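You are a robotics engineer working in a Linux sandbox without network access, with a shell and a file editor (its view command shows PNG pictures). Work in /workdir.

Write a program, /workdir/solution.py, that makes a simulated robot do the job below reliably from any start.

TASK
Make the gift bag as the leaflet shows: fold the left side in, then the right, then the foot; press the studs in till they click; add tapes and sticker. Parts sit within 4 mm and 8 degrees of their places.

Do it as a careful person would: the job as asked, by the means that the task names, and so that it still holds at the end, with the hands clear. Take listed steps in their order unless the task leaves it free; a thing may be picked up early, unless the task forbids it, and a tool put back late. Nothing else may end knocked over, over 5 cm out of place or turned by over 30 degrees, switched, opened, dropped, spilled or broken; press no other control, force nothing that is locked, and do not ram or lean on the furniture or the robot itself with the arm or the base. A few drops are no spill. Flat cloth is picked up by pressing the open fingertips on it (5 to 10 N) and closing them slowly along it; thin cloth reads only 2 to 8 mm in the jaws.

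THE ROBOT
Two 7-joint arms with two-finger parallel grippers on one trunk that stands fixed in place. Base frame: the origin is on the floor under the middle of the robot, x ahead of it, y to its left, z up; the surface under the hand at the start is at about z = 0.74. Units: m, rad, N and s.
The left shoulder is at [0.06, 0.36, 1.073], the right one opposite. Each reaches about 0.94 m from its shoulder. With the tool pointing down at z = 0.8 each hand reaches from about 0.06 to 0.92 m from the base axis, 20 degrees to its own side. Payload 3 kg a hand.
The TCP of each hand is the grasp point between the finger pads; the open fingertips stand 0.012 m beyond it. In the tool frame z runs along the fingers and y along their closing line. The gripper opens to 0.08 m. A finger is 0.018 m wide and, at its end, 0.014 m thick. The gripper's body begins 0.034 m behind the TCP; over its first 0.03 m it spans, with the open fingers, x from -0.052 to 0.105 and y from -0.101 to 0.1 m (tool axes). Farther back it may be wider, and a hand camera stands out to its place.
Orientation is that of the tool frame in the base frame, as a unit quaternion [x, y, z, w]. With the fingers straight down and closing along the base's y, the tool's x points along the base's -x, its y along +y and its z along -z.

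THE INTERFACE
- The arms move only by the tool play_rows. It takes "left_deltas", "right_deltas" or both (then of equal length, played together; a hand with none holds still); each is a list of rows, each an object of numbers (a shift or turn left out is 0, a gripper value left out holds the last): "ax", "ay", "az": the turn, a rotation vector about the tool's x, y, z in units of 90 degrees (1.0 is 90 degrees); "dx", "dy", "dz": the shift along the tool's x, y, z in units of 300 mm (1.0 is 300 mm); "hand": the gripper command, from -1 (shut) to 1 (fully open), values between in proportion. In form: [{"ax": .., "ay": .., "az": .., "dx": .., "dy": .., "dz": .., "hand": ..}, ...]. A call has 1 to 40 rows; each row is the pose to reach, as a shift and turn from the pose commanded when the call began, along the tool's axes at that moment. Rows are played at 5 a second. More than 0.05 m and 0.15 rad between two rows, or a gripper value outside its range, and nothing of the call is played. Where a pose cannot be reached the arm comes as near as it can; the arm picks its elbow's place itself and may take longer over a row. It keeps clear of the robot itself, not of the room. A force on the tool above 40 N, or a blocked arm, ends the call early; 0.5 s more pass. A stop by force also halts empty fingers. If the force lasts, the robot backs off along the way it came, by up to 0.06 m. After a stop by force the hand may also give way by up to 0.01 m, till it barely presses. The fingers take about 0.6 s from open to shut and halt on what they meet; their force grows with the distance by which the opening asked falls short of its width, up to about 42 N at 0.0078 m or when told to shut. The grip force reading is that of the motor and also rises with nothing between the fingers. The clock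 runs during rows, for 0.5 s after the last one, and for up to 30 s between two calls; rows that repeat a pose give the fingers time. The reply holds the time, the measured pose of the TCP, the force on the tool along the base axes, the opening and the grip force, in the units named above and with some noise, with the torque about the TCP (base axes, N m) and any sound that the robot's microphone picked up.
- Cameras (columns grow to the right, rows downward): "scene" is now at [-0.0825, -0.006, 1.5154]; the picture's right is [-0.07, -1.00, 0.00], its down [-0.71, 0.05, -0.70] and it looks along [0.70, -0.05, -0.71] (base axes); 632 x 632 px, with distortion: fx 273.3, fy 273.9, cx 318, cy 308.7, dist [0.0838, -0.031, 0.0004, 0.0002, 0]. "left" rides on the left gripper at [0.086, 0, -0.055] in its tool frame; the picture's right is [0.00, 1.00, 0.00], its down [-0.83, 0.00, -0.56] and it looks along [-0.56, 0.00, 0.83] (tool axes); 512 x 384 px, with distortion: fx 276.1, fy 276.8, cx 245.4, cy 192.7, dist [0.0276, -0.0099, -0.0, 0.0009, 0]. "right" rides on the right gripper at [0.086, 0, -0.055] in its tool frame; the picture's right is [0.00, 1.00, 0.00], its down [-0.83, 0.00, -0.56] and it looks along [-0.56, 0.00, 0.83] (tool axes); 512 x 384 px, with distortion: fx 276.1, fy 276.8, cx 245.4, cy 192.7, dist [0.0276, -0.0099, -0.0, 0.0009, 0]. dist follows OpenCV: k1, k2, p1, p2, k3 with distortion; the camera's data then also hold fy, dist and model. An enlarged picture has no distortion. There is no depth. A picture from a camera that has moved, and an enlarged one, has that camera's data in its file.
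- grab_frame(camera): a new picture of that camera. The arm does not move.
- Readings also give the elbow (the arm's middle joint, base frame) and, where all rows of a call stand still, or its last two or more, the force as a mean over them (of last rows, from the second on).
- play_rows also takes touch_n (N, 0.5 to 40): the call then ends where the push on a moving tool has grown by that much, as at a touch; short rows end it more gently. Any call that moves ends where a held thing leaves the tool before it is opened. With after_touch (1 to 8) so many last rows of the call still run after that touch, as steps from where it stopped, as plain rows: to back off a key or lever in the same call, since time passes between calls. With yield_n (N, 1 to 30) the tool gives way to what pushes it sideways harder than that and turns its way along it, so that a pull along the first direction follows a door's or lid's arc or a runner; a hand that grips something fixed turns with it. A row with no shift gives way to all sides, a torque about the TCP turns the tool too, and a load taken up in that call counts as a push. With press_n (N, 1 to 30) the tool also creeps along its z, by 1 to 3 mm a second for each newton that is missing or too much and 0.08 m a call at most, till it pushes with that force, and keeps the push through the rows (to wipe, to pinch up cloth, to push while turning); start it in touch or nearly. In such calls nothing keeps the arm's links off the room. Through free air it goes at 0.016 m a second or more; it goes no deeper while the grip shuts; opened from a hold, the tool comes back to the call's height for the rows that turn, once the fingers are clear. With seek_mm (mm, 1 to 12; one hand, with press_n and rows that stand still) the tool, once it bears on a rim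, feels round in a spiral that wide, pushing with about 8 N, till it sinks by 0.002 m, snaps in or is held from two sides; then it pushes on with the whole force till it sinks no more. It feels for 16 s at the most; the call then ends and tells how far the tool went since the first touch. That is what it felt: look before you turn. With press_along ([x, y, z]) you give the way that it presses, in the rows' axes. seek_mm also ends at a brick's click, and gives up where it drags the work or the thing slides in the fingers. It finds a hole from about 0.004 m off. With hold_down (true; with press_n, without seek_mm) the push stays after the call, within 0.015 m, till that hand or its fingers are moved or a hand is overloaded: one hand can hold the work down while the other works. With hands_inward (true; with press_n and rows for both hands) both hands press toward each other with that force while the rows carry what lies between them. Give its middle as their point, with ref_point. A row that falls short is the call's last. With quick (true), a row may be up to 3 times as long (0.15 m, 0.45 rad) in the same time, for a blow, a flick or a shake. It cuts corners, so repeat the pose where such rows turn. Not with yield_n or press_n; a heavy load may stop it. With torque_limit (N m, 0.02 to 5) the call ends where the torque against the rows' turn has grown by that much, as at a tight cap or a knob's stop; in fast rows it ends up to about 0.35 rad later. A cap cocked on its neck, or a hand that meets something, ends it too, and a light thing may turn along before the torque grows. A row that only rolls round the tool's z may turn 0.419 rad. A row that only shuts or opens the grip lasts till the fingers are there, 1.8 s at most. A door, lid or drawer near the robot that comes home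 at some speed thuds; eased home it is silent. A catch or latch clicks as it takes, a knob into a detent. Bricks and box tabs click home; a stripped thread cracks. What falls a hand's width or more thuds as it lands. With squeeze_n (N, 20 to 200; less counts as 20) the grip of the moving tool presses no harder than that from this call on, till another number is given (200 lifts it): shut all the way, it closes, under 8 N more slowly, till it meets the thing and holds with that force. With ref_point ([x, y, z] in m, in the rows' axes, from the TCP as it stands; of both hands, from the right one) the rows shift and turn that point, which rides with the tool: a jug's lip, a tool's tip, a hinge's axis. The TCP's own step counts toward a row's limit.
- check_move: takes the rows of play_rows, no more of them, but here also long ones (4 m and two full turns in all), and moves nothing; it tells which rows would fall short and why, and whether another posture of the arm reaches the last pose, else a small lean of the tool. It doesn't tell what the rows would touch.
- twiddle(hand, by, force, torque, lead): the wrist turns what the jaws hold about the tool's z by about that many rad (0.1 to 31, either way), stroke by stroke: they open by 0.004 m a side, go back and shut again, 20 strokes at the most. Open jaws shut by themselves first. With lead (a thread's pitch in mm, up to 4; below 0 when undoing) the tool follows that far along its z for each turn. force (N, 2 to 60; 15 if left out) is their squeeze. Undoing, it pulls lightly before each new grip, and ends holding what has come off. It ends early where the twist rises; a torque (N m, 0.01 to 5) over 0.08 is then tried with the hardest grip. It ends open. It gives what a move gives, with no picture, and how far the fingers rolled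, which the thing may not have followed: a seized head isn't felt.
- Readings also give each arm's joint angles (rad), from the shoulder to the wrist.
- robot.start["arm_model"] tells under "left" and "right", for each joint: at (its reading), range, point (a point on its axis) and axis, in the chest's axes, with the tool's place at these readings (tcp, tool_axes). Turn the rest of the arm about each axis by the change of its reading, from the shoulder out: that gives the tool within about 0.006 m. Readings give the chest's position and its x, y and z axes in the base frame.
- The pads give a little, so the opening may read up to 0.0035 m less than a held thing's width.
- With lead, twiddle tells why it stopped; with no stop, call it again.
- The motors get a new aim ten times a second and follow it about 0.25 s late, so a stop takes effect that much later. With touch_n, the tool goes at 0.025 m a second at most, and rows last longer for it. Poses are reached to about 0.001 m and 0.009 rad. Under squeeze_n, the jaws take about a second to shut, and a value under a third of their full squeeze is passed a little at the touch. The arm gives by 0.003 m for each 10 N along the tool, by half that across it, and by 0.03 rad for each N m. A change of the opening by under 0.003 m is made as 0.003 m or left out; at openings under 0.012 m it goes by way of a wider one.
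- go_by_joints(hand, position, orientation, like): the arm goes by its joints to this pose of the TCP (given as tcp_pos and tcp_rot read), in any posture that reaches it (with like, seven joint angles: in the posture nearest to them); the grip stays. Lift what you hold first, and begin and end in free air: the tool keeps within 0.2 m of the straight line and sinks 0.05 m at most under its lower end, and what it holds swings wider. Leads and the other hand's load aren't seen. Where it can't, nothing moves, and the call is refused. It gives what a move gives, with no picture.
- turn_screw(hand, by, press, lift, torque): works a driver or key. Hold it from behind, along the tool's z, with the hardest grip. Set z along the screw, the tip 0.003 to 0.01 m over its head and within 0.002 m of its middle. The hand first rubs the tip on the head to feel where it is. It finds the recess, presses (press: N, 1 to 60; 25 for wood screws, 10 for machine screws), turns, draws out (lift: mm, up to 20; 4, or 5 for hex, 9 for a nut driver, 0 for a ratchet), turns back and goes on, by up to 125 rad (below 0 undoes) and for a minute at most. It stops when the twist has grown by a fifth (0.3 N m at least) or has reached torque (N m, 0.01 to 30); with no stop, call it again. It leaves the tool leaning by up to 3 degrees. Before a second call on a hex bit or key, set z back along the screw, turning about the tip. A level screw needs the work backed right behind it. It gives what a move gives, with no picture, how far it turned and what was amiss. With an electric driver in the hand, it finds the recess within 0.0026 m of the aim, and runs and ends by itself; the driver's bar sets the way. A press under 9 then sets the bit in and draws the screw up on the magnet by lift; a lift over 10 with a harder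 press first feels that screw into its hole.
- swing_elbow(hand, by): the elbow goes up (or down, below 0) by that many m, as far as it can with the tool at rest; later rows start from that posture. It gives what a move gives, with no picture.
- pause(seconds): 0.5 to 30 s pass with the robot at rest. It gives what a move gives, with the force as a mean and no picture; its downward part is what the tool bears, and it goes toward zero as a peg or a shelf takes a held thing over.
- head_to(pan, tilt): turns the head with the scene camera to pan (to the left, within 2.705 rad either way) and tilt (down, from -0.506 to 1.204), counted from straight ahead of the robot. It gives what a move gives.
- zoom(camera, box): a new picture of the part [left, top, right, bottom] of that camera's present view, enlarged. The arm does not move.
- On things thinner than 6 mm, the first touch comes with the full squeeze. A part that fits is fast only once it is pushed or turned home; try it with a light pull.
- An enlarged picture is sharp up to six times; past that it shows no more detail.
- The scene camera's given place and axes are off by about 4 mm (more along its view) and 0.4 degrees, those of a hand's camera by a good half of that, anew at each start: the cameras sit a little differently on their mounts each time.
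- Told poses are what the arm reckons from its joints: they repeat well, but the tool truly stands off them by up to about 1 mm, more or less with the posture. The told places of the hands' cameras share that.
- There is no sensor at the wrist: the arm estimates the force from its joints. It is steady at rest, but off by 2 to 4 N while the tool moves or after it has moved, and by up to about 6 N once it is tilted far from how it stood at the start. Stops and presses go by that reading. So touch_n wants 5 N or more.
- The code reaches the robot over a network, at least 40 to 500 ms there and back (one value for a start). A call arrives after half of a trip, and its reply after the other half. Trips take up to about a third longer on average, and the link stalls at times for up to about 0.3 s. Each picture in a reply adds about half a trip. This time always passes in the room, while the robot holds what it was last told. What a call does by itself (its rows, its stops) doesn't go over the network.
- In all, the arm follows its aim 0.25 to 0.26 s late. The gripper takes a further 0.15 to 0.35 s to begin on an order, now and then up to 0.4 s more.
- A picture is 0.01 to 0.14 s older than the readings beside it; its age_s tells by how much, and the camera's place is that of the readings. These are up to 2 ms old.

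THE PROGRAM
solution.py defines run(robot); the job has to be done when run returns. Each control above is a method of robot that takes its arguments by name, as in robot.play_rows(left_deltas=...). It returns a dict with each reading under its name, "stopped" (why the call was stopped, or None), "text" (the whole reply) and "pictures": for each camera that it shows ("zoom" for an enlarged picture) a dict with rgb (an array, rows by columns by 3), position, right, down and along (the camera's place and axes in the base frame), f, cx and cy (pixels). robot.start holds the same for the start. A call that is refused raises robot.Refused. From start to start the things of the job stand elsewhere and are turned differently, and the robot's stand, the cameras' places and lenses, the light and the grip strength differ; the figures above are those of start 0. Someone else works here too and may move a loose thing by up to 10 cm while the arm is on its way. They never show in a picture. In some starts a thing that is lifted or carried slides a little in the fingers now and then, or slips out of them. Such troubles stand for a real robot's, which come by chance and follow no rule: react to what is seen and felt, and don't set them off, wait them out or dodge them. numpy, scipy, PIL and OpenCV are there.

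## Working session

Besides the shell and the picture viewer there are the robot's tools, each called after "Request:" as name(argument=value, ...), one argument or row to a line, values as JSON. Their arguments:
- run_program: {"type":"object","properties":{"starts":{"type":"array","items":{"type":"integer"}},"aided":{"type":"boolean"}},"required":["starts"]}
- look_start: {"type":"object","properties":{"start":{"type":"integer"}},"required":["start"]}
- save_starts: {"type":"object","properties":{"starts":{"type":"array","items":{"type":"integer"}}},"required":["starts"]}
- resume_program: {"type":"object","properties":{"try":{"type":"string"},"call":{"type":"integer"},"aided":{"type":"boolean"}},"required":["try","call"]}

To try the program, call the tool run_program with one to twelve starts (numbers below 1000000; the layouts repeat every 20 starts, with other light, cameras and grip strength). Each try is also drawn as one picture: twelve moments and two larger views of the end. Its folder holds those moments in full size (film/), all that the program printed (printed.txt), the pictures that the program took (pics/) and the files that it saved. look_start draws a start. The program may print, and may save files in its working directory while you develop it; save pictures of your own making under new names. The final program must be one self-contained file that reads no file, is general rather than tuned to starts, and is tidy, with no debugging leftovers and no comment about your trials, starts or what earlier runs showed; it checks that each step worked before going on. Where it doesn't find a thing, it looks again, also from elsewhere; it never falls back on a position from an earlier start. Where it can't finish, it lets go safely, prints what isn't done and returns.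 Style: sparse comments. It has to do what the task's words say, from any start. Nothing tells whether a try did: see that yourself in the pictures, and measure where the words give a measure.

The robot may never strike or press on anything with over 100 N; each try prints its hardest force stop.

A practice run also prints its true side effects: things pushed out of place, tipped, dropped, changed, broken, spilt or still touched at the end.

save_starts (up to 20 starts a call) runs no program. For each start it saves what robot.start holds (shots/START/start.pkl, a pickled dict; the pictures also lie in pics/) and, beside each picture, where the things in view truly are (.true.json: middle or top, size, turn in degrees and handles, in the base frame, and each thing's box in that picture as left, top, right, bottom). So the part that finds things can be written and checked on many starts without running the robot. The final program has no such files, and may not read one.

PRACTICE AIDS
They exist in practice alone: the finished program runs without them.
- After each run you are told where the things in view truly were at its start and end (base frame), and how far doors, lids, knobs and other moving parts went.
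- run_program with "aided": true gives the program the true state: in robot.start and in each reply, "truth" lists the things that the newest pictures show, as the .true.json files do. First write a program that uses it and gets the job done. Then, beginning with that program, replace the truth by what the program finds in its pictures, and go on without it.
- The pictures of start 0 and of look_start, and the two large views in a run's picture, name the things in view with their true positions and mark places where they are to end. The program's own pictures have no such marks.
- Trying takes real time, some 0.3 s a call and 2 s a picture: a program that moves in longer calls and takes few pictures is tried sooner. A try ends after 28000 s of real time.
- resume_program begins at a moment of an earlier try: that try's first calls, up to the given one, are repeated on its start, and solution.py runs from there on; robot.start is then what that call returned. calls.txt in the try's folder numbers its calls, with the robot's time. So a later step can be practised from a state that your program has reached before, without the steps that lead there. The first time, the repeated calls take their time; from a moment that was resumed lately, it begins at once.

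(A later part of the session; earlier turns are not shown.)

View /tmp/a.png

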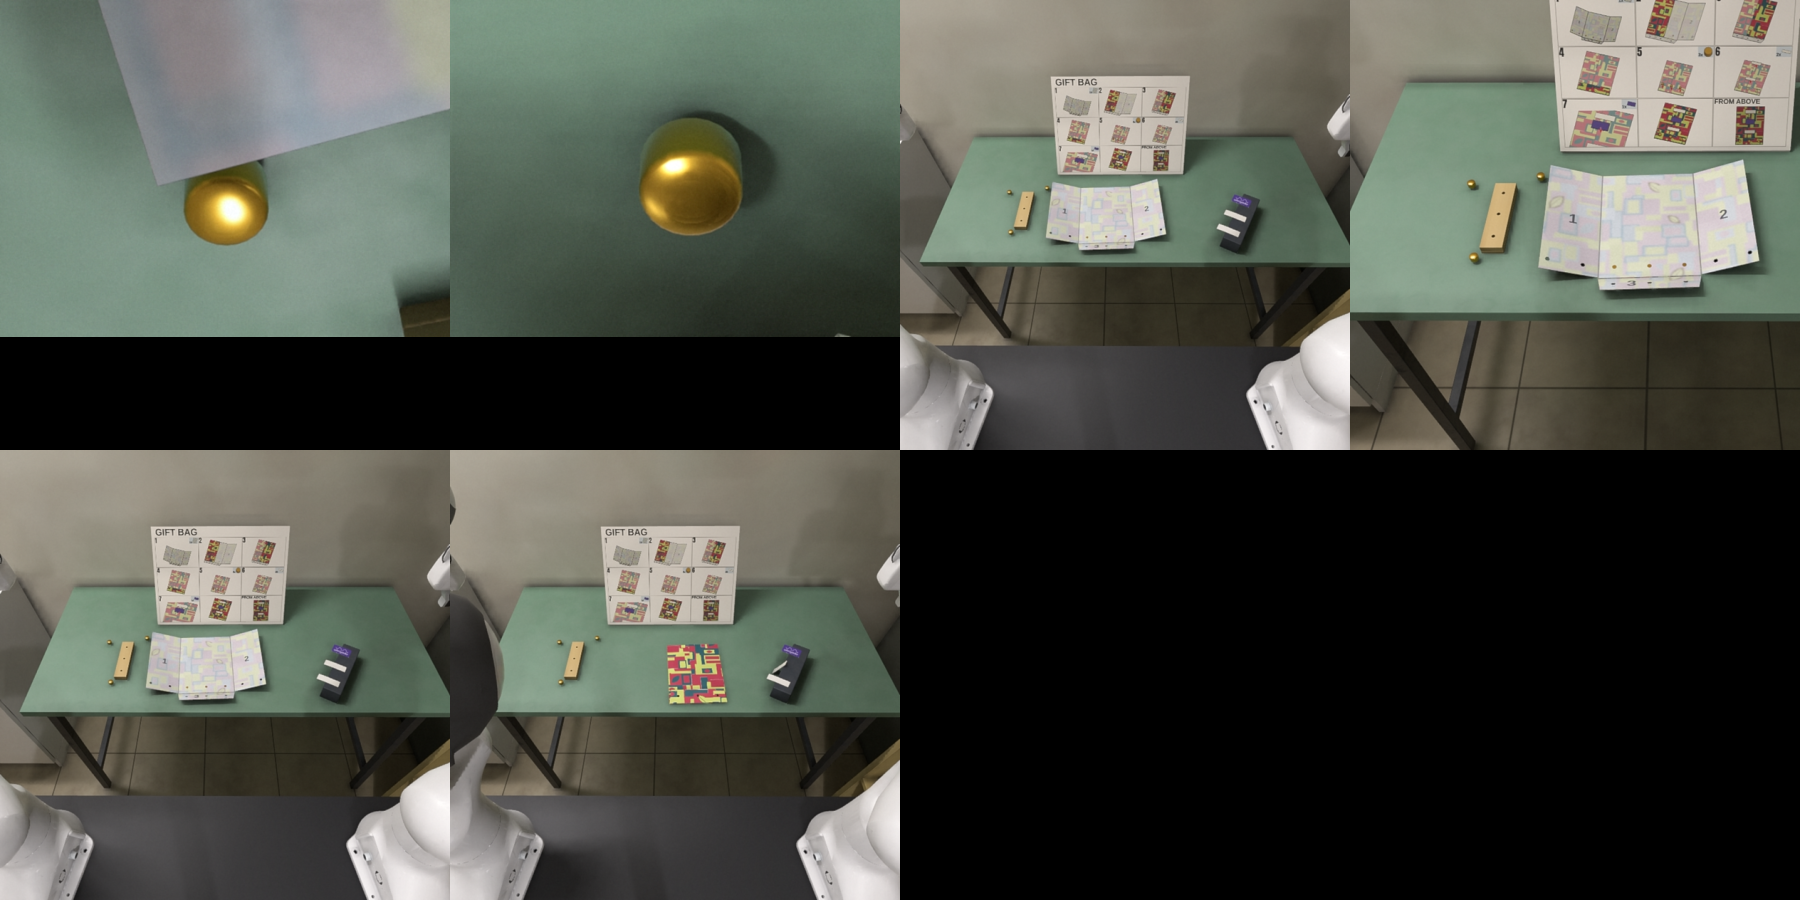

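```bash
cd /workdir; ls; wc -l src/*.py; cat src/10_math.py src/20_view.py
```

```text
build.sh
dev
devlib.py
ed.py
last.sh
mont.py
picio.py
pics
py.sh
runs
shots
solution.py
src
start0
t
tab.py
tab2.py
  129 src/10_math.py
  166 src/20_view.py
  183 src/30_sheet.py
  105 src/35_parts.py
  186 src/40_arm.py
  194 src/50_table.py
  447 src/60_job.py
 1410 total
"""Gift bag: fold the three flaps, press in the studs, add the tapes and the sticker."""
from functools import cached_property
from itertools import product

import cv2
import numpy as np
from scipy.spatial.transform import Rotation

X, Y, Z = np.eye(3)
rad, deg = np.radians, np.degrees

TABLE_Z = 0.74
WORK_AREA = np.array(list(product((0.22, 0.98), (-0.56, 0.52), [TABLE_Z])))

# The bag's frame: u to the right, v from the foot to the mouth.
HALF_U, HALF_V = 0.08, 0.11
SIDE, FOOT, FOOT_TAPER = 0.092, 0.04, 0.006
LEFT_FLAP, RIGHT_FLAP, FOOT_FLAP = range(3)
FLAP_NAMES = ("left side", "right side", "foot")
HINGE_RISE = (0.0003, 0.001, 0.002)
OPEN_ANGLES = rad([20.0, 20.0, 32.0])
STUD_PLACES = ((0.0, -0.09), (-0.055, -0.09), (0.055, -0.09))
# Name, colour, length, width and place along v.
LABELS = (("first tape", "white", 0.06, 0.019, -0.035), ("second tape", "white", 0.06, 0.019, 0.08),
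          ("sticker", "purple", 0.052, 0.03, 0.023))


class Trouble(Exception):
    """A step can't go on as planned."""


def unit(v):
    return np.asarray(v, float) / (np.linalg.norm(v) + 1e-12)


def turn(vector):
    return Rotation.from_rotvec(vector).as_matrix()


def heading(angle):
    return np.array([np.cos(angle), np.sin(angle), 0.0])


def azimuth(v):
    return np.arctan2(v[1], v[0])


def apart(a, b):
    """The level distance between two points."""
    return np.hypot(*(a - b)[:2])


def wrap(angle, centre=0.0):
    return centre + (angle - centre + np.pi) % (2 * np.pi) - np.pi


def ramp(x, low, high):
    return np.clip((x - low) / (high - low), 0.0, 1.0)


def disc(size):
    return cv2.getStructuringElement(cv2.MORPH_ELLIPSE, (size, size))


def blobs(mask, least=1):
    """The pixels (column, row) of each connected patch, largest first."""
    count, labels, stats, _ = cv2.connectedComponentsWithStats(mask.astype(np.uint8))
    order = sorted(range(1, count), key=lambda k: -stats[k, 4])
    return [np.argwhere(labels == k)[:, ::-1].astype(float) for k in order if stats[k, 4] >= least]


def depth_in(polygon, points):
    """How far each point lies inside a convex polygon."""
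    polygon = np.asarray(polygon)[:, :2]
    edges = np.roll(polygon, -1, axis=0) - polygon
    normals = np.c_[-edges[:, 1], edges[:, 0]] / (np.linalg.norm(edges, axis=1, keepdims=True) + 1e-12)
    if np.sum(normals * (polygon.mean(0) - polygon)) < 0:
        normals = -normals
    return (np.asarray(points)[..., :2] @ normals.T - np.sum(normals * polygon, axis=1)).min(-1)


def solve(misses, x, width, rounds=5):
    """Robust least squares. Misses and unknowns come in units of their spread; misses beyond `width` count little."""
    for _ in range(rounds):
        miss = misses(x)
        slopes = np.array([misses(x + 1e-3 * step) - miss for step in np.eye(len(x))]) / 1e-3
        weighted = slopes / (1 + (miss / width) ** 2) ** 1.5
        x = x - np.linalg.solve(weighted @ slopes.T + np.eye(len(x)), weighted @ miss + x)
    return x


class Pose:
    """A place with three axes (columns). Adding a vector shifts it."""

    def __init__(self, at, axes):
        self.at, self.axes = np.array(at, float), np.array(axes, float)

    def __add__(self, shift):
        return Pose(self.at + shift, self.axes)

    def world(self, points):
        return self.at + np.asarray(points) @ self.axes.T

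    def local(self, points):
        return (points - self.at) @ self.axes

    def turn_to(self, other):
        return Rotation.from_matrix(self.axes.T @ other.axes).as_rotvec()


class Box:
    """A box between two corners in the axes of a pose."""

    def __init__(self, pose, low, high):
        self.pose, self.low, self.high = pose, np.minimum(low, high), np.maximum(low, high)

    def points(self, spacing=1.0):
        counts = np.ceil((self.high - self.low) / spacing).astype(int) + 1
        lattice = np.array(list(product(*map(np.linspace, self.low, self.high, counts))))
        return self.pose.world(lattice[np.any(np.isclose(lattice, self.low) | np.isclose(lattice, self.high), axis=1)])

    def gap(self, cloud):
        """The distance to the nearest point of a cloud; below zero where that lies inside."""
        beyond = np.abs(self.pose.local(cloud) - (self.high + self.low) / 2) - (self.high - self.low) / 2
        return (np.linalg.norm(np.maximum(beyond, 0), axis=1) + np.minimum(beyond.max(1), 0)).min(initial=1.0)


def clearance(boxes, cloud):
    return min(box.gap(cloud) for box in boxes)


# ---------------------------------------------------------------- pictures

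def chroma(rgb):
    """Greenness and warmth; neither changes in a shadow."""
    r, g, b = np.moveaxis(np.log(rgb + 5.0), -1, 0)
    return np.stack([g - (r + b) / 2, (r - b) / 2], -1)


class View:
    """A picture with its camera. Colours are told relative to the table's, as likenesses from 0 to 1."""

    def __init__(self, picture, camera, mount, tint=None):
        self.camera = camera
        self.rgb = np.asarray(picture["rgb"], np.float32)
        self.told = Pose(picture["position"], np.c_[picture["right"], picture["down"], picture["along"]])
        self.focal = np.array([picture["f"], picture.get("fy", picture["f"])])
        self.centre = np.array([picture["cx"], picture["cy"]]) - 0.5
        self.dist = np.asarray(picture.get("dist", np.zeros(5)), float)
        self.set_mount(mount)
        smooth = cv2.GaussianBlur(self.rgb, (0, 0), 0.7)
        colour, value = chroma(smooth), smooth.max(-1)
        self.tint, level = self._table_colour(colour[::3, ::3], value[::3, ::3], tint)
        self.green, self.warm = np.moveaxis(colour - self.tint, -1, 0).astype(np.float32)
        self.light = (value / level).astype(np.float32)
        self.hidden = np.zeros(value.shape, bool)

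    @staticmethod
    def _table_colour(colour, value, tint):
        colour, value = colour[value > 40], value[value > 40]
        if tint is None:
            greenish = colour[(colour[:, 0] > 0.13) & (colour[:, 0] < 0.32) & (np.abs(colour[:, 1]) < 0.3)]
            tint = np.median(greenish, axis=0) if len(greenish) else np.array([0.2, 0.0])
        for _ in range(3):
            near = np.linalg.norm(colour - tint, axis=1) < 0.05
            if near.sum() <= 0.03 * len(near):
                return tint, 0.6 * np.percentile(value, 80) if len(value) else 100.0
            tint = np.median(colour[near], axis=0)
        return tint, np.median(value[near])

    @cached_property
    def foreign(self):
        return ramp(np.hypot(np.minimum(self.green, 0.6 * self.green), 1.2 * self.warm), 0.06, 0.13)

    @cached_property
    def paper(self):
        return self.foreign * ramp(self.light, 0.3, 0.5)

    @cached_property
    def vivid(self):
        return self.paper * ramp(np.hypot(self.green + 0.16, self.warm - 0.03), 0.15, 0.25)

    @cached_property
    def white(self):
        return (self.foreign - self.vivid) * ramp(self.light, 0.6, 0.9)

    @cached_property
    def purple(self):
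        return ramp(-self.green, 0.25, 0.4) * ramp(0.1 * -self.green - self.warm, 0.0, 0.08)

    @cached_property
    def wood(self):
        return ramp(self.warm, 0.12, 0.2) * ramp(0.2 - np.abs(self.green + 0.04), 0.0, 0.06)

    @cached_property
    def gold(self):
        return ramp(self.warm + 0.3 * self.green, 0.4, 0.56) * ramp(self.light, 0.15, 0.3)

    def set_mount(self, mount):
        self.eye = Pose(self.told.world(mount[:3]), self.told.axes @ turn(mount[3:]))

    def project(self, points):
        q = self.eye.local(points)
        x, y = np.clip(np.moveaxis(q[..., :2] / np.maximum(q[..., 2:], 1e-3), -1, 0), -1.7, 1.7)
        k1, k2, p1, p2, k3 = self.dist
        r2 = np.minimum(x * x + y * y, 2.9)
        gain = 1 + r2 * (k1 + r2 * (k2 + r2 * k3))
        return self.centre + self.focal * np.stack([x * gain + 2 * p1 * x * y + p2 * (r2 + 2 * x * x),
                                                    y * gain + 2 * p2 * x * y + p1 * (r2 + 2 * y * y)], -1)

    def rays(self, pixels):
        flat = ((np.reshape(pixels, (-1, 1, 2)) - self.centre) / self.focal).astype(np.float64)
        flat = cv2.undistortPoints(flat, np.eye(3), self.dist)[:, 0]
        return np.c_[flat, np.ones(len(flat))] @ self.eye.axes.T

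    def meet(self, rays, z):
        """Where rays from the camera meet a level."""
        return self.eye.at + rays * ((z - self.eye.at[2]) / np.minimum(rays[:, 2:], -1e-3))

    def scale(self, point):
        """Pixels to the metre at a point."""
        return self.focal[0] / max(self.eye.local(point)[2], 1e-3)

    def shows(self, pixels, margin=3):
        size = np.array(self.hidden.shape[::-1]) - 1
        columns, rows = np.clip(np.round(pixels), 0, size).astype(int).T
        return np.all((pixels >= margin) & (pixels <= size - margin), axis=-1) & ~self.hidden[rows, columns]

    @staticmethod
    def sample(image, pixels):
        pixels = pixels.astype(np.float32)
        return cv2.remap(image.astype(np.float32), pixels[..., 0], pixels[..., 1], cv2.INTER_LINEAR)

    def cover(self, solids, grow=0):
        """The pixels that convex solids, each given by points, cover."""
        mask = np.zeros(self.hidden.shape, np.uint8)
        for points in solids:
            points = points[self.eye.local(points)[:, 2] > 0.02]
            if len(points) > 2:
                cv2.fillConvexPoly(mask, cv2.convexHull(np.round(self.project(points) * 8).astype(np.int32)), 1, shift=3)
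        return cv2.dilate(mask, disc(2 * grow + 1)) > 0

    def normals(self, points, ahead, middles):
        """The pixels of points on outlines, and the normals there that lead away from the middles."""
        pixels = self.project(points)
        normals = (self.project(ahead) - pixels)[:, ::-1] * (1, -1)
        normals /= np.linalg.norm(normals, axis=1, keepdims=True) + 1e-9
        return pixels, normals * np.where(np.sum(normals * (pixels - self.project(middles)), axis=1) < 0, -1, 1)[:, None]

    def edges(self, likeness, pixels, normals, reach):
        """Seeks along each outward normal for where `likeness` ends. Gives the spots and which were found."""
        steps = np.arange(-2 * int(reach) - 8, 2 * int(reach) + 9) / 2
        lines = pixels[:, None] + normals[:, None] * steps[:, None]
        sideways = normals[:, None, ::-1] * (1, -1)
        like = sum(self.sample(likeness, lines + k * sideways) for k in (-1, 0, 1)) / 3
        rgb = sum(self.sample(self.rgb, lines + k * sideways) ** 2.2 for k in (-1, 0, 1)) / 3e3
        n = len(steps) - 16
        contrast = sum(like[:, k:k + n] - like[:, 16 - k:16 - k + n] for k in range(7)) / 7
        best = np.argmax(contrast - 0.15 * np.abs(steps[8:-8]) / reach, axis=1)
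        rows = np.arange(len(pixels))
        window = rgb[rows[:, None], best[:, None] + np.arange(17)]
        step = window[:, 13:].mean(1) - window[:, :4].mean(1)
        slope = np.maximum(np.einsum("nkc,nc->nk", np.diff(window[:, 2:15], axis=1), step), 0) ** 2 + 1e-6
        offset = steps[best + 8] + slope @ (np.arange(12) - 5.5) / slope.sum(1) / 2
        found = pixels + normals * offset[:, None]
        return found, (contrast[rows, best] > 0.55) & (np.abs(offset) < reach)

    def match(self, likeness, solids, centre, yaws, span, cell):
        """Slides the silhouette of some solids over the level of `centre`. Gives (score, place, yaw), best first."""
        shadows = [[(self.meet(centre + points @ turn(Z * yaw).T - self.eye.at, centre[2]) - centre)[:, :2] / cell
                    for points in solids] for yaw in yaws]
        half, slide = int(max(np.abs(part).max() for shadow in shadows for part in shadow)) + 6, int(span / cell)
        steps = np.arange(-half - slide, half + slide + 1) * cell
        pixels = self.project(centre + X * steps[None, :, None] + Y * steps[:, None, None])
        like, fits = self.sample(likeness * ~self.hidden, pixels), self.sample((2 * likeness - 1) * ~self.hidden, pixels)
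        found = []
        for yaw, shadow in zip(yaws, shadows):
            inner = np.zeros((2 * half + 1,) * 2, np.uint8)
            for part in shadow:
                cv2.fillConvexPoly(inner, cv2.convexHull(np.round((part + half) * 8).astype(np.int32)), 1, shift=3)
            outer, rim = cv2.dilate(inner, disc(9)) - inner, inner - cv2.erode(inner, disc(9))
            scores = (cv2.matchTemplate(fits, np.float32(inner / inner.sum() + rim / rim.sum()) / 2, cv2.TM_CCORR)
                      - cv2.matchTemplate(like, np.float32(outer / outer.sum()), cv2.TM_CCORR))
            _, score, _, spot = cv2.minMaxLoc(scores)
            found.append((score, centre + np.r_[np.array(spot) - slide, 0] * cell, yaw))
        return sorted(found, key=lambda item: -item[0])

    def find(self, likeness, solids, centre, yaw, span, swing, cell):
        """Matches coarsely, then finely. Gives the score and the pose."""
        for coarse in (3, 1):
            step = np.clip(1.5 * coarse * cell / np.abs(np.vstack(solids)[:, :2]).max(), 0.01, 0.15)
            yaws = yaw + step * np.arange(-round(swing / step), round(swing / step) + 1)
            score, centre, yaw = self.match(likeness, solids, centre, yaws, span, coarse * cell)[0]
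            span, swing = 16 * cell, 2 * step
        return score, Pose(centre, turn(Z * yaw))
```

```bash
cd /workdir; cat src/30_sheet.py src/35_parts.py
```

```text
# ---------------------------------------------------------------- the sheet

class Sheet:
    """The panel's middle (top face), its yaw and the three flaps' angles."""

    PANEL = np.array([(-HALF_U, -HALF_V), (HALF_U, -HALF_V), (HALF_U, HALF_V), (-HALF_U, HALF_V)])
    WING = np.array([(0, 0.0023 - HALF_V), (SIDE, 0.0023 - HALF_V), (SIDE, HALF_V), (0, HALF_V)])
    TAPERED = np.array([(0, -HALF_U), (FOOT, FOOT_TAPER - HALF_U), (FOOT, HALF_U - FOOT_TAPER), (0, HALF_U)])
    OUTLINES = (WING * (1, -1), WING, TAPERED, PANEL)

    def __init__(self, state):
        self.state = np.array(state, float)
        self.centre, self.yaw, self.angles = self.state[:3], self.state[3], self.state[4:]
        self.u, self.v = heading(self.yaw), heading(self.yaw + np.pi / 2)

    def at(self, u, v, height=0.0):
        return self.centre + self.u * u + self.v * v + Z * height

    def local(self, points):
        return (points - self.centre) @ np.c_[self.u, self.v, Z]

    def moved(self, centre, yaw):
        return Sheet(np.r_[centre, yaw, self.angles])

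    def bent(self, flap, angle):
        state = self.state.copy()
        state[4 + flap] = angle
        return Sheet(state)

    def hinge(self, flap):
        """The middle of a flap's fold line and the level direction in which the open flap points."""
        out = (-self.u, self.u, -self.v)[flap]
        return self.centre + out * (HALF_V if flap == FOOT_FLAP else HALF_U) + Z * HINGE_RISE[flap], out

    def frames(self):
        """Origin and axes of the left, right and foot flap and of the panel; the last axis leaves the inner face."""
        frames = []
        for flap, angle in enumerate(self.angles):
            origin, out = self.hinge(flap)
            normal = Z * np.cos(angle) - out * np.sin(angle)
            frames.append([origin - HINGE_RISE[flap] * normal, out * np.cos(angle) + Z * np.sin(angle),
                           (-out[1], out[0], 0.0), normal])
        return np.array(frames + [[self.centre, self.u, self.v, Z]])

    def points(self, faces, spots):
        frames = self.frames()[faces]
        return frames[..., 0, :] + frames[..., 1, :] * spots[..., :1] + frames[..., 2, :] * spots[..., 1:]

    def faces(self):
        return [self.points(k, outline) for k, outline in enumerate(self.OUTLINES)]

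    def boxes(self):
        return [Box(Pose(frame[0], frame[1:].T), np.r_[outline.min(0), 0], np.r_[outline.max(0), 0])
                for frame, outline in zip(self.frames(), self.OUTLINES)]

    def agreement(self, view):
        """The area (m2) in which the view shows the pale inside or the vivid print as this state would."""
        faces, frames = self.faces(), self.frames()
        gain = np.zeros(view.hidden.shape, np.float32)
        for k in (3, 0, 1, 2):
            inner = (view.eye.at - frames[k, 0]) @ frames[k, 3] > 0
            mask = view.cover([faces[k]]) & ~view.hidden
            vivid, paper = view.vivid[mask], view.paper[mask]
            gain[mask] = 2 * paper - 1 - (vivid if inner else paper - vivid)
        return gain.sum() / view.scale(self.centre) ** 2

    def outline(self, view, reach):
        """Finds the silhouette in a view: faces, spots on them, normals and pixels, and how many were sought."""
        faces, spots, ahead = [], [], []
        for k, corners in enumerate(self.OUTLINES):
            for a, b in zip(corners, np.roll(corners, -1, axis=0)):
                for s in np.arange(0.004, np.linalg.norm(b - a) - 0.003, 0.004):
                    faces.append(k)
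                    spots.append(a + unit(b - a) * s)
                    ahead.append(a + unit(b - a) * (s + 0.001))
        faces, spots, corners = np.array(faces), np.array(spots), np.array(self.faces())
        pixels, normals = view.normals(self.points(faces, spots), self.points(faces, np.array(ahead)), corners.mean(1)[faces])
        scale = view.scale(self.centre)
        keep = view.shows(pixels, 6) & view.shows(pixels + 3 * normals, 3)
        for polygon, gap in product(view.project(corners), (0.3, 2.0, 2.0 + 0.003 * scale)):
            keep &= depth_in(polygon, pixels + normals * gap) < 0
        faces, spots, pixels, normals = faces[keep], spots[keep], pixels[keep], normals[keep]
        if not keep.any():
            return faces, spots, normals, pixels, 0
        found, good = view.edges(view.paper, pixels, normals, max(reach * scale, 2.5))
        good &= view.shows(found, 5)
        return faces[good], spots[good], normals[good], found[good], len(good)


def outline_misses(view, sheet, marks, shift=0.0):
    faces, spots, normals, found, _ = marks
    return np.sum((view.project(sheet.points(faces, spots) + shift) - found) * normals, axis=1) / view.scale(sheet.centre)


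def fit_sheet(views, sheet, reaches=(0.012, 0.005, 0.0025)):
    """Fits the sheet's silhouette to the views. Gives the sheet and the share of its outline that was seen."""
    prior, scaled = sheet.state, np.zeros(7)
    slack = np.r_[0.01, 0.01, 0.0001, 0.1, 0.06, 0.06, 0.08]

    def misses(scaled):
        return np.concatenate([outline_misses(view, Sheet(prior + scaled * slack), mark) for view, mark in zip(views, marks)])

    for reach in reaches:
        marks = [Sheet(prior + scaled * slack).outline(view, reach) for view in views]
        if sum(len(mark[0]) for mark in marks) < 15:
            return sheet, 0.0
        scaled = solve(lambda x: misses(x) / 0.0015, scaled, reach / 0.006)
    state = prior + scaled * slack
    state[4:] = np.clip(state[4:], 0.0, np.pi)
    return Sheet(state), np.sum(np.abs(misses(scaled)) < 0.0013) / sum(mark[4] for mark in marks)


def read_angle(views, sheet, flap):
    """The sheet with that flap at the angle which the views agree with best."""
    trials = [sheet.bent(flap, angle) for angle in rad(np.r_[10:130:10, 130:181:4])]
    return max(trials, key=lambda trial: sum(trial.agreement(view) for view in views))


def find_sheet(view, guesses, span, swing):
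    """Looks for the sheet round some guesses. Gives it with the share of its outline that was seen."""
    found = []
    for guess in guesses:
        solids = guess.moved(np.zeros(3), 0.0).faces()
        matches = view.match(view.paper, solids, guess.centre, guess.yaw + np.arange(-swing, swing + 0.01, 0.08), span, 0.005)
        _, centre, yaw = matches[0]
        _, centre, yaw = view.match(view.paper, solids, centre, yaw + np.linspace(-0.09, 0.09, 7), 0.03, 0.003)[0]
        found.append(fit_sheet([view], guess.moved(centre, yaw)))
    return max(found, key=lambda item: item[0].agreement(view) + 0.01 * item[1])


# ---------------------------------------------------------------- the cameras' seats

CAMERA = Pose((0.086, 0, -0.055), np.c_[(0, 1, 0), (-0.8265, 0, -0.5629), (-0.5629, 0, 0.8265)])
HAND_SLACK = (0.002, 0.002, 0.003, 0.004, 0.004, 0.004)
HEAD_SLACK = (0.004, 0.004, 0.012, 0.007, 0.007, 0.007)
# Edges of a wide open finger's pad that its camera sees, in the tool's axes.
PAD_EDGES = np.array([[(8.32, 41.53, 9.13), (8.7, 49.73, 8.97)], [(8.7, 49.73, 8.97), (8.99, 49.63, -7.98)],
                      [(8.03, 47.64, -7.51), (-8.09, 48.13, -7.05)], [(-8.09, 48.13, -7.05), (-8.33, 41.06, -6.68)]]) / 1000


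def pad_marks(view, reach):
    """Points on the finger pads' outlines, with their normals and the pixels where they were found."""
    edges = view.told.world(CAMERA.local(np.stack([PAD_EDGES, PAD_EDGES * (1, -1, 1)])))
    starts, ends = edges[:, :, :1], edges[:, :, 1:]
    points = (starts + (ends - starts) * np.linspace(0.22, 0.78, 5)[:, None]).reshape(-1, 3)
    middles = np.repeat(edges.mean((1, 2)), 20, axis=0)
    pixels, normals = view.normals(points, np.repeat(ends.reshape(-1, 3), 5, axis=0), middles)
    level = np.median(view.sample(view.light, view.project(0.7 * middles + 0.3 * points)[None]))
    found, good = view.edges(1 - ramp(view.light / max(level, 0.02), 1.3, 1.7), pixels, normals, reach)
    return points[good], normals[good], found[good]


def fit_mounts(views, sheet):
    """Finds how each camera sits, from the sheet's outline and the open fingers. Gives mounts, sheet and shares."""
    cameras = sorted({view.camera for view in views})
    slack = np.concatenate([(0.01, 0.01, 0.003, 0.1, 0.06, 0.06, 0.08)] + [np.full(3 * len(views), 0.0005)]
                           + [HEAD_SLACK if name == "scene" else HAND_SLACK for name in cameras])

    def apply(scaled):
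        x = scaled * slack
        mounts = dict(zip(cameras, x[7 + 3 * len(views):].reshape(-1, 6)))
        for view in views:
            view.set_mount(mounts[view.camera])
        return mounts, Sheet(sheet.state + x[:7]), x[7:7 + 3 * len(views)].reshape(-1, 3)

    def misses(scaled):
        _, trial, shifts = apply(scaled)
        return np.concatenate(
            [outline_misses(view, trial, mark, shift) / 0.0009 for view, mark, shift in zip(views, marks, shifts)]
            + [np.sum((view.project(points) - found) * normals, axis=1) / 0.7 for view, (points, normals, found) in pads])

    scaled = np.zeros(len(slack))
    for reach, pad_reach, width in ((0.016, 0, 6.0), (0.007, 0, 2.0), (0.004, 9, 4.0), (0.003, 3, 1.0)):
        _, fitted, _ = apply(scaled)
        marks = [fitted.outline(view, reach) for view in views]
        pads = [(view, pad_marks(view, pad_reach)) for view in views if pad_reach and view.camera != "scene"]
        scaled = solve(misses, scaled, width, 3)
    mounts, fitted, shifts = apply(scaled)
    shares = [np.sum(np.abs(outline_misses(view, fitted, mark, shift)) < 0.0013) / max(mark[4], 1)
              for view, mark, shift in zip(views, marks, shifts)]
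    return mounts, fitted, shares


# ---------------------------------------------------------------- the other things on the table

RACK_TOP = 0.045
# Colour, and the box in the thing's own axes: tilt, low corner and high corner.
FIXTURES = {"leaflet": ("foreign", rad(-30), (-0.21, 0, 0), (0.21, 0, 0.305)),
            "stud holder": ("wood", 0.0, (-0.018, -0.07, 0), (0.018, 0.07, 0.016)),
            "tape holder": ("foreign", 0.0, (-0.025, -0.095, 0), (0.025, 0.095, RACK_TOP))}


def find_fixture(view, name, table_z):
    """The thing's box, or None."""
    colour, tilt, low, high = FIXTURES[name]
    solid = Box(Pose(np.zeros(3), turn(X * tilt)), low, high).points()
    centre, yaw, span, swing = np.r_[WORK_AREA.mean(0)[:2], table_z], -np.pi / 2, 0.6, np.pi / 2
    for _ in range(2):
        score, pose = view.find(getattr(view, colour), [solid], centre, yaw, span, swing, 0.002)
        centre, yaw, span, swing = pose.at, wrap(azimuth(pose.axes[:, 0]), -np.pi / 2), 0.05, 0.3
    return Box(Pose(centre, pose.axes @ turn(X * tilt)), low, high) if score > 0.08 else None


def find_table(view, table_z):
    """The outline of the table's top, as far as it is in view."""
    patches = blobs(cv2.morphologyEx((view.foreign < 0.4).astype(np.uint8) * (view.light > 0.45), cv2.MORPH_OPEN, disc(9)), 1500)
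    if not patches:
        raise Trouble("the table isn't in view")
    hull = cv2.convexHull(patches[0].astype(np.float32))
    return view.meet(view.rays(cv2.approxPolyDP(hull, 2.0, True)[:, 0]), table_z)


def find_label(view, label, centre, yaw, span, cell):
    """Looks for a tape or the sticker lying level. Gives the score and its pose."""
    _, colour, length, width, _ = label
    solid = np.array(list(product((-length / 2, length / 2), (-width / 2, width / 2), [0.0])))
    return view.find(getattr(view, colour), [solid], centre, yaw, span, 0.25, cell)


class Stud:
    """The middle of a stud's head, and its axis from the pin to the top."""

    PROFILE = np.array([(0.9, -9.0), (1.6, -8.0), (6.8, -5.0), (7.0, -4.5), (7.0, 2.5), (6.5, 3.7), (5.2, 4.5), (0, 5.0)]) / 1000
    RESTING_TILTS = rad([0, 33, 92, 180])

    def __init__(self, centre, axis=Z):
        self.centre, self.axis = np.array(centre, float), unit(axis)
        self.tilt = np.arccos(np.clip(self.axis[2], -1, 1))

    def extent(self, directions):
        """How far it reaches from the head's middle in each direction."""
        along = (directions @ self.axis)[..., None]
        return (self.PROFILE[:, 0] * np.sqrt(np.maximum(1 - along ** 2, 0)) + self.PROFILE[:, 1] * along).max(-1)

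    def points(self):
        return self.centre + 0.007 * np.array([heading(a) + Z * h for a in np.arange(8) * np.pi / 4 for h in (-0.7, 0.7)])


def gold_patches(view, level, least):
    """Patches of gold that cover at least that share of a stud, each with its place on a level."""
    found = []
    for patch in blobs(cv2.morphologyEx((view.gold > 0.5).astype(np.uint8) * ~view.hidden, cv2.MORPH_CLOSE, disc(3)), 6):
        place = view.meet(view.rays(patch.mean(0)), level)[0]
        if least < len(patch) / (np.pi * (0.007 * view.scale(place)) ** 2) < 4:
            found.append((place, patch))
    return found


def fit_stud(views, near):
    """Fits a stud to its silhouettes in close views from different sides. Gives it, or None."""
    eyes, normals, sights = [], [], []
    for view in views:
        patches = [item for item in gold_patches(view, near[2], 0.3) if apart(item[0], near) < 0.02]
        if not patches:
            return None
        patch = min(patches, key=lambda item: apart(item[0], near))[1]
        ways = np.array([heading(a)[:2] for a in np.arange(48) * np.pi / 24])
        rim, good = view.edges(view.gold, patch[np.argmax(patch @ ways.T, axis=0)], ways, 4)
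        good &= view.shows(rim + 4 * ways)
        planes = np.cross(view.rays(rim + ways[:, ::-1] * (-1, 1)), view.rays(rim))[good]
        normals.append(planes / np.linalg.norm(planes, axis=1, keepdims=True))
        eyes.append(np.tile(view.eye.at, (len(planes), 1)))
        sights.append(np.tile(view.eye.axes[None, :, :2], (len(planes), 1, 1)))
    counts = [len(part) for part in normals]
    if min(counts) < 20:
        return None
    eyes, normals, sights = np.vstack(eyes), np.vstack(normals), np.vstack(sights)

    def stud(x, axes):
        return Stud(near + 0.02 * x[:3], axes @ (x[3], x[4], 0.5))

    def misses(x, axes):
        # The last numbers let each silhouette slide a little in its picture.
        trial, slides = stud(x, axes), 0.0005 * np.repeat(x[5:].reshape(-1, 2), counts, axis=0)
        centres = trial.centre + np.einsum("nij,nj->ni", sights, slides)
        return (np.sum(normals * (centres - eyes), axis=1) + trial.extent(normals)) / 0.0003

    fits = []
    for tilt, way in [(0, 0), (np.pi, 0)] + list(product(rad([35, 90, 135]), np.arange(6) * np.pi / 3)):
        axes, x = turn(heading(way) * tilt), np.zeros(5 + 2 * len(views))
        for width in (100.0, 1.5):
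            x = solve(lambda x: misses(x, axes), x, width, 4)
        fits.append(((np.sum(np.minimum(misses(x, axes) ** 2, 4)) + x[5:] @ x[5:]) / len(normals), stud(x, axes)))
    misfit, best = min(fits, key=lambda item: item[0])
    best.misfit, best.fits = misfit, fits
    return best if misfit < 1.2 else None
```

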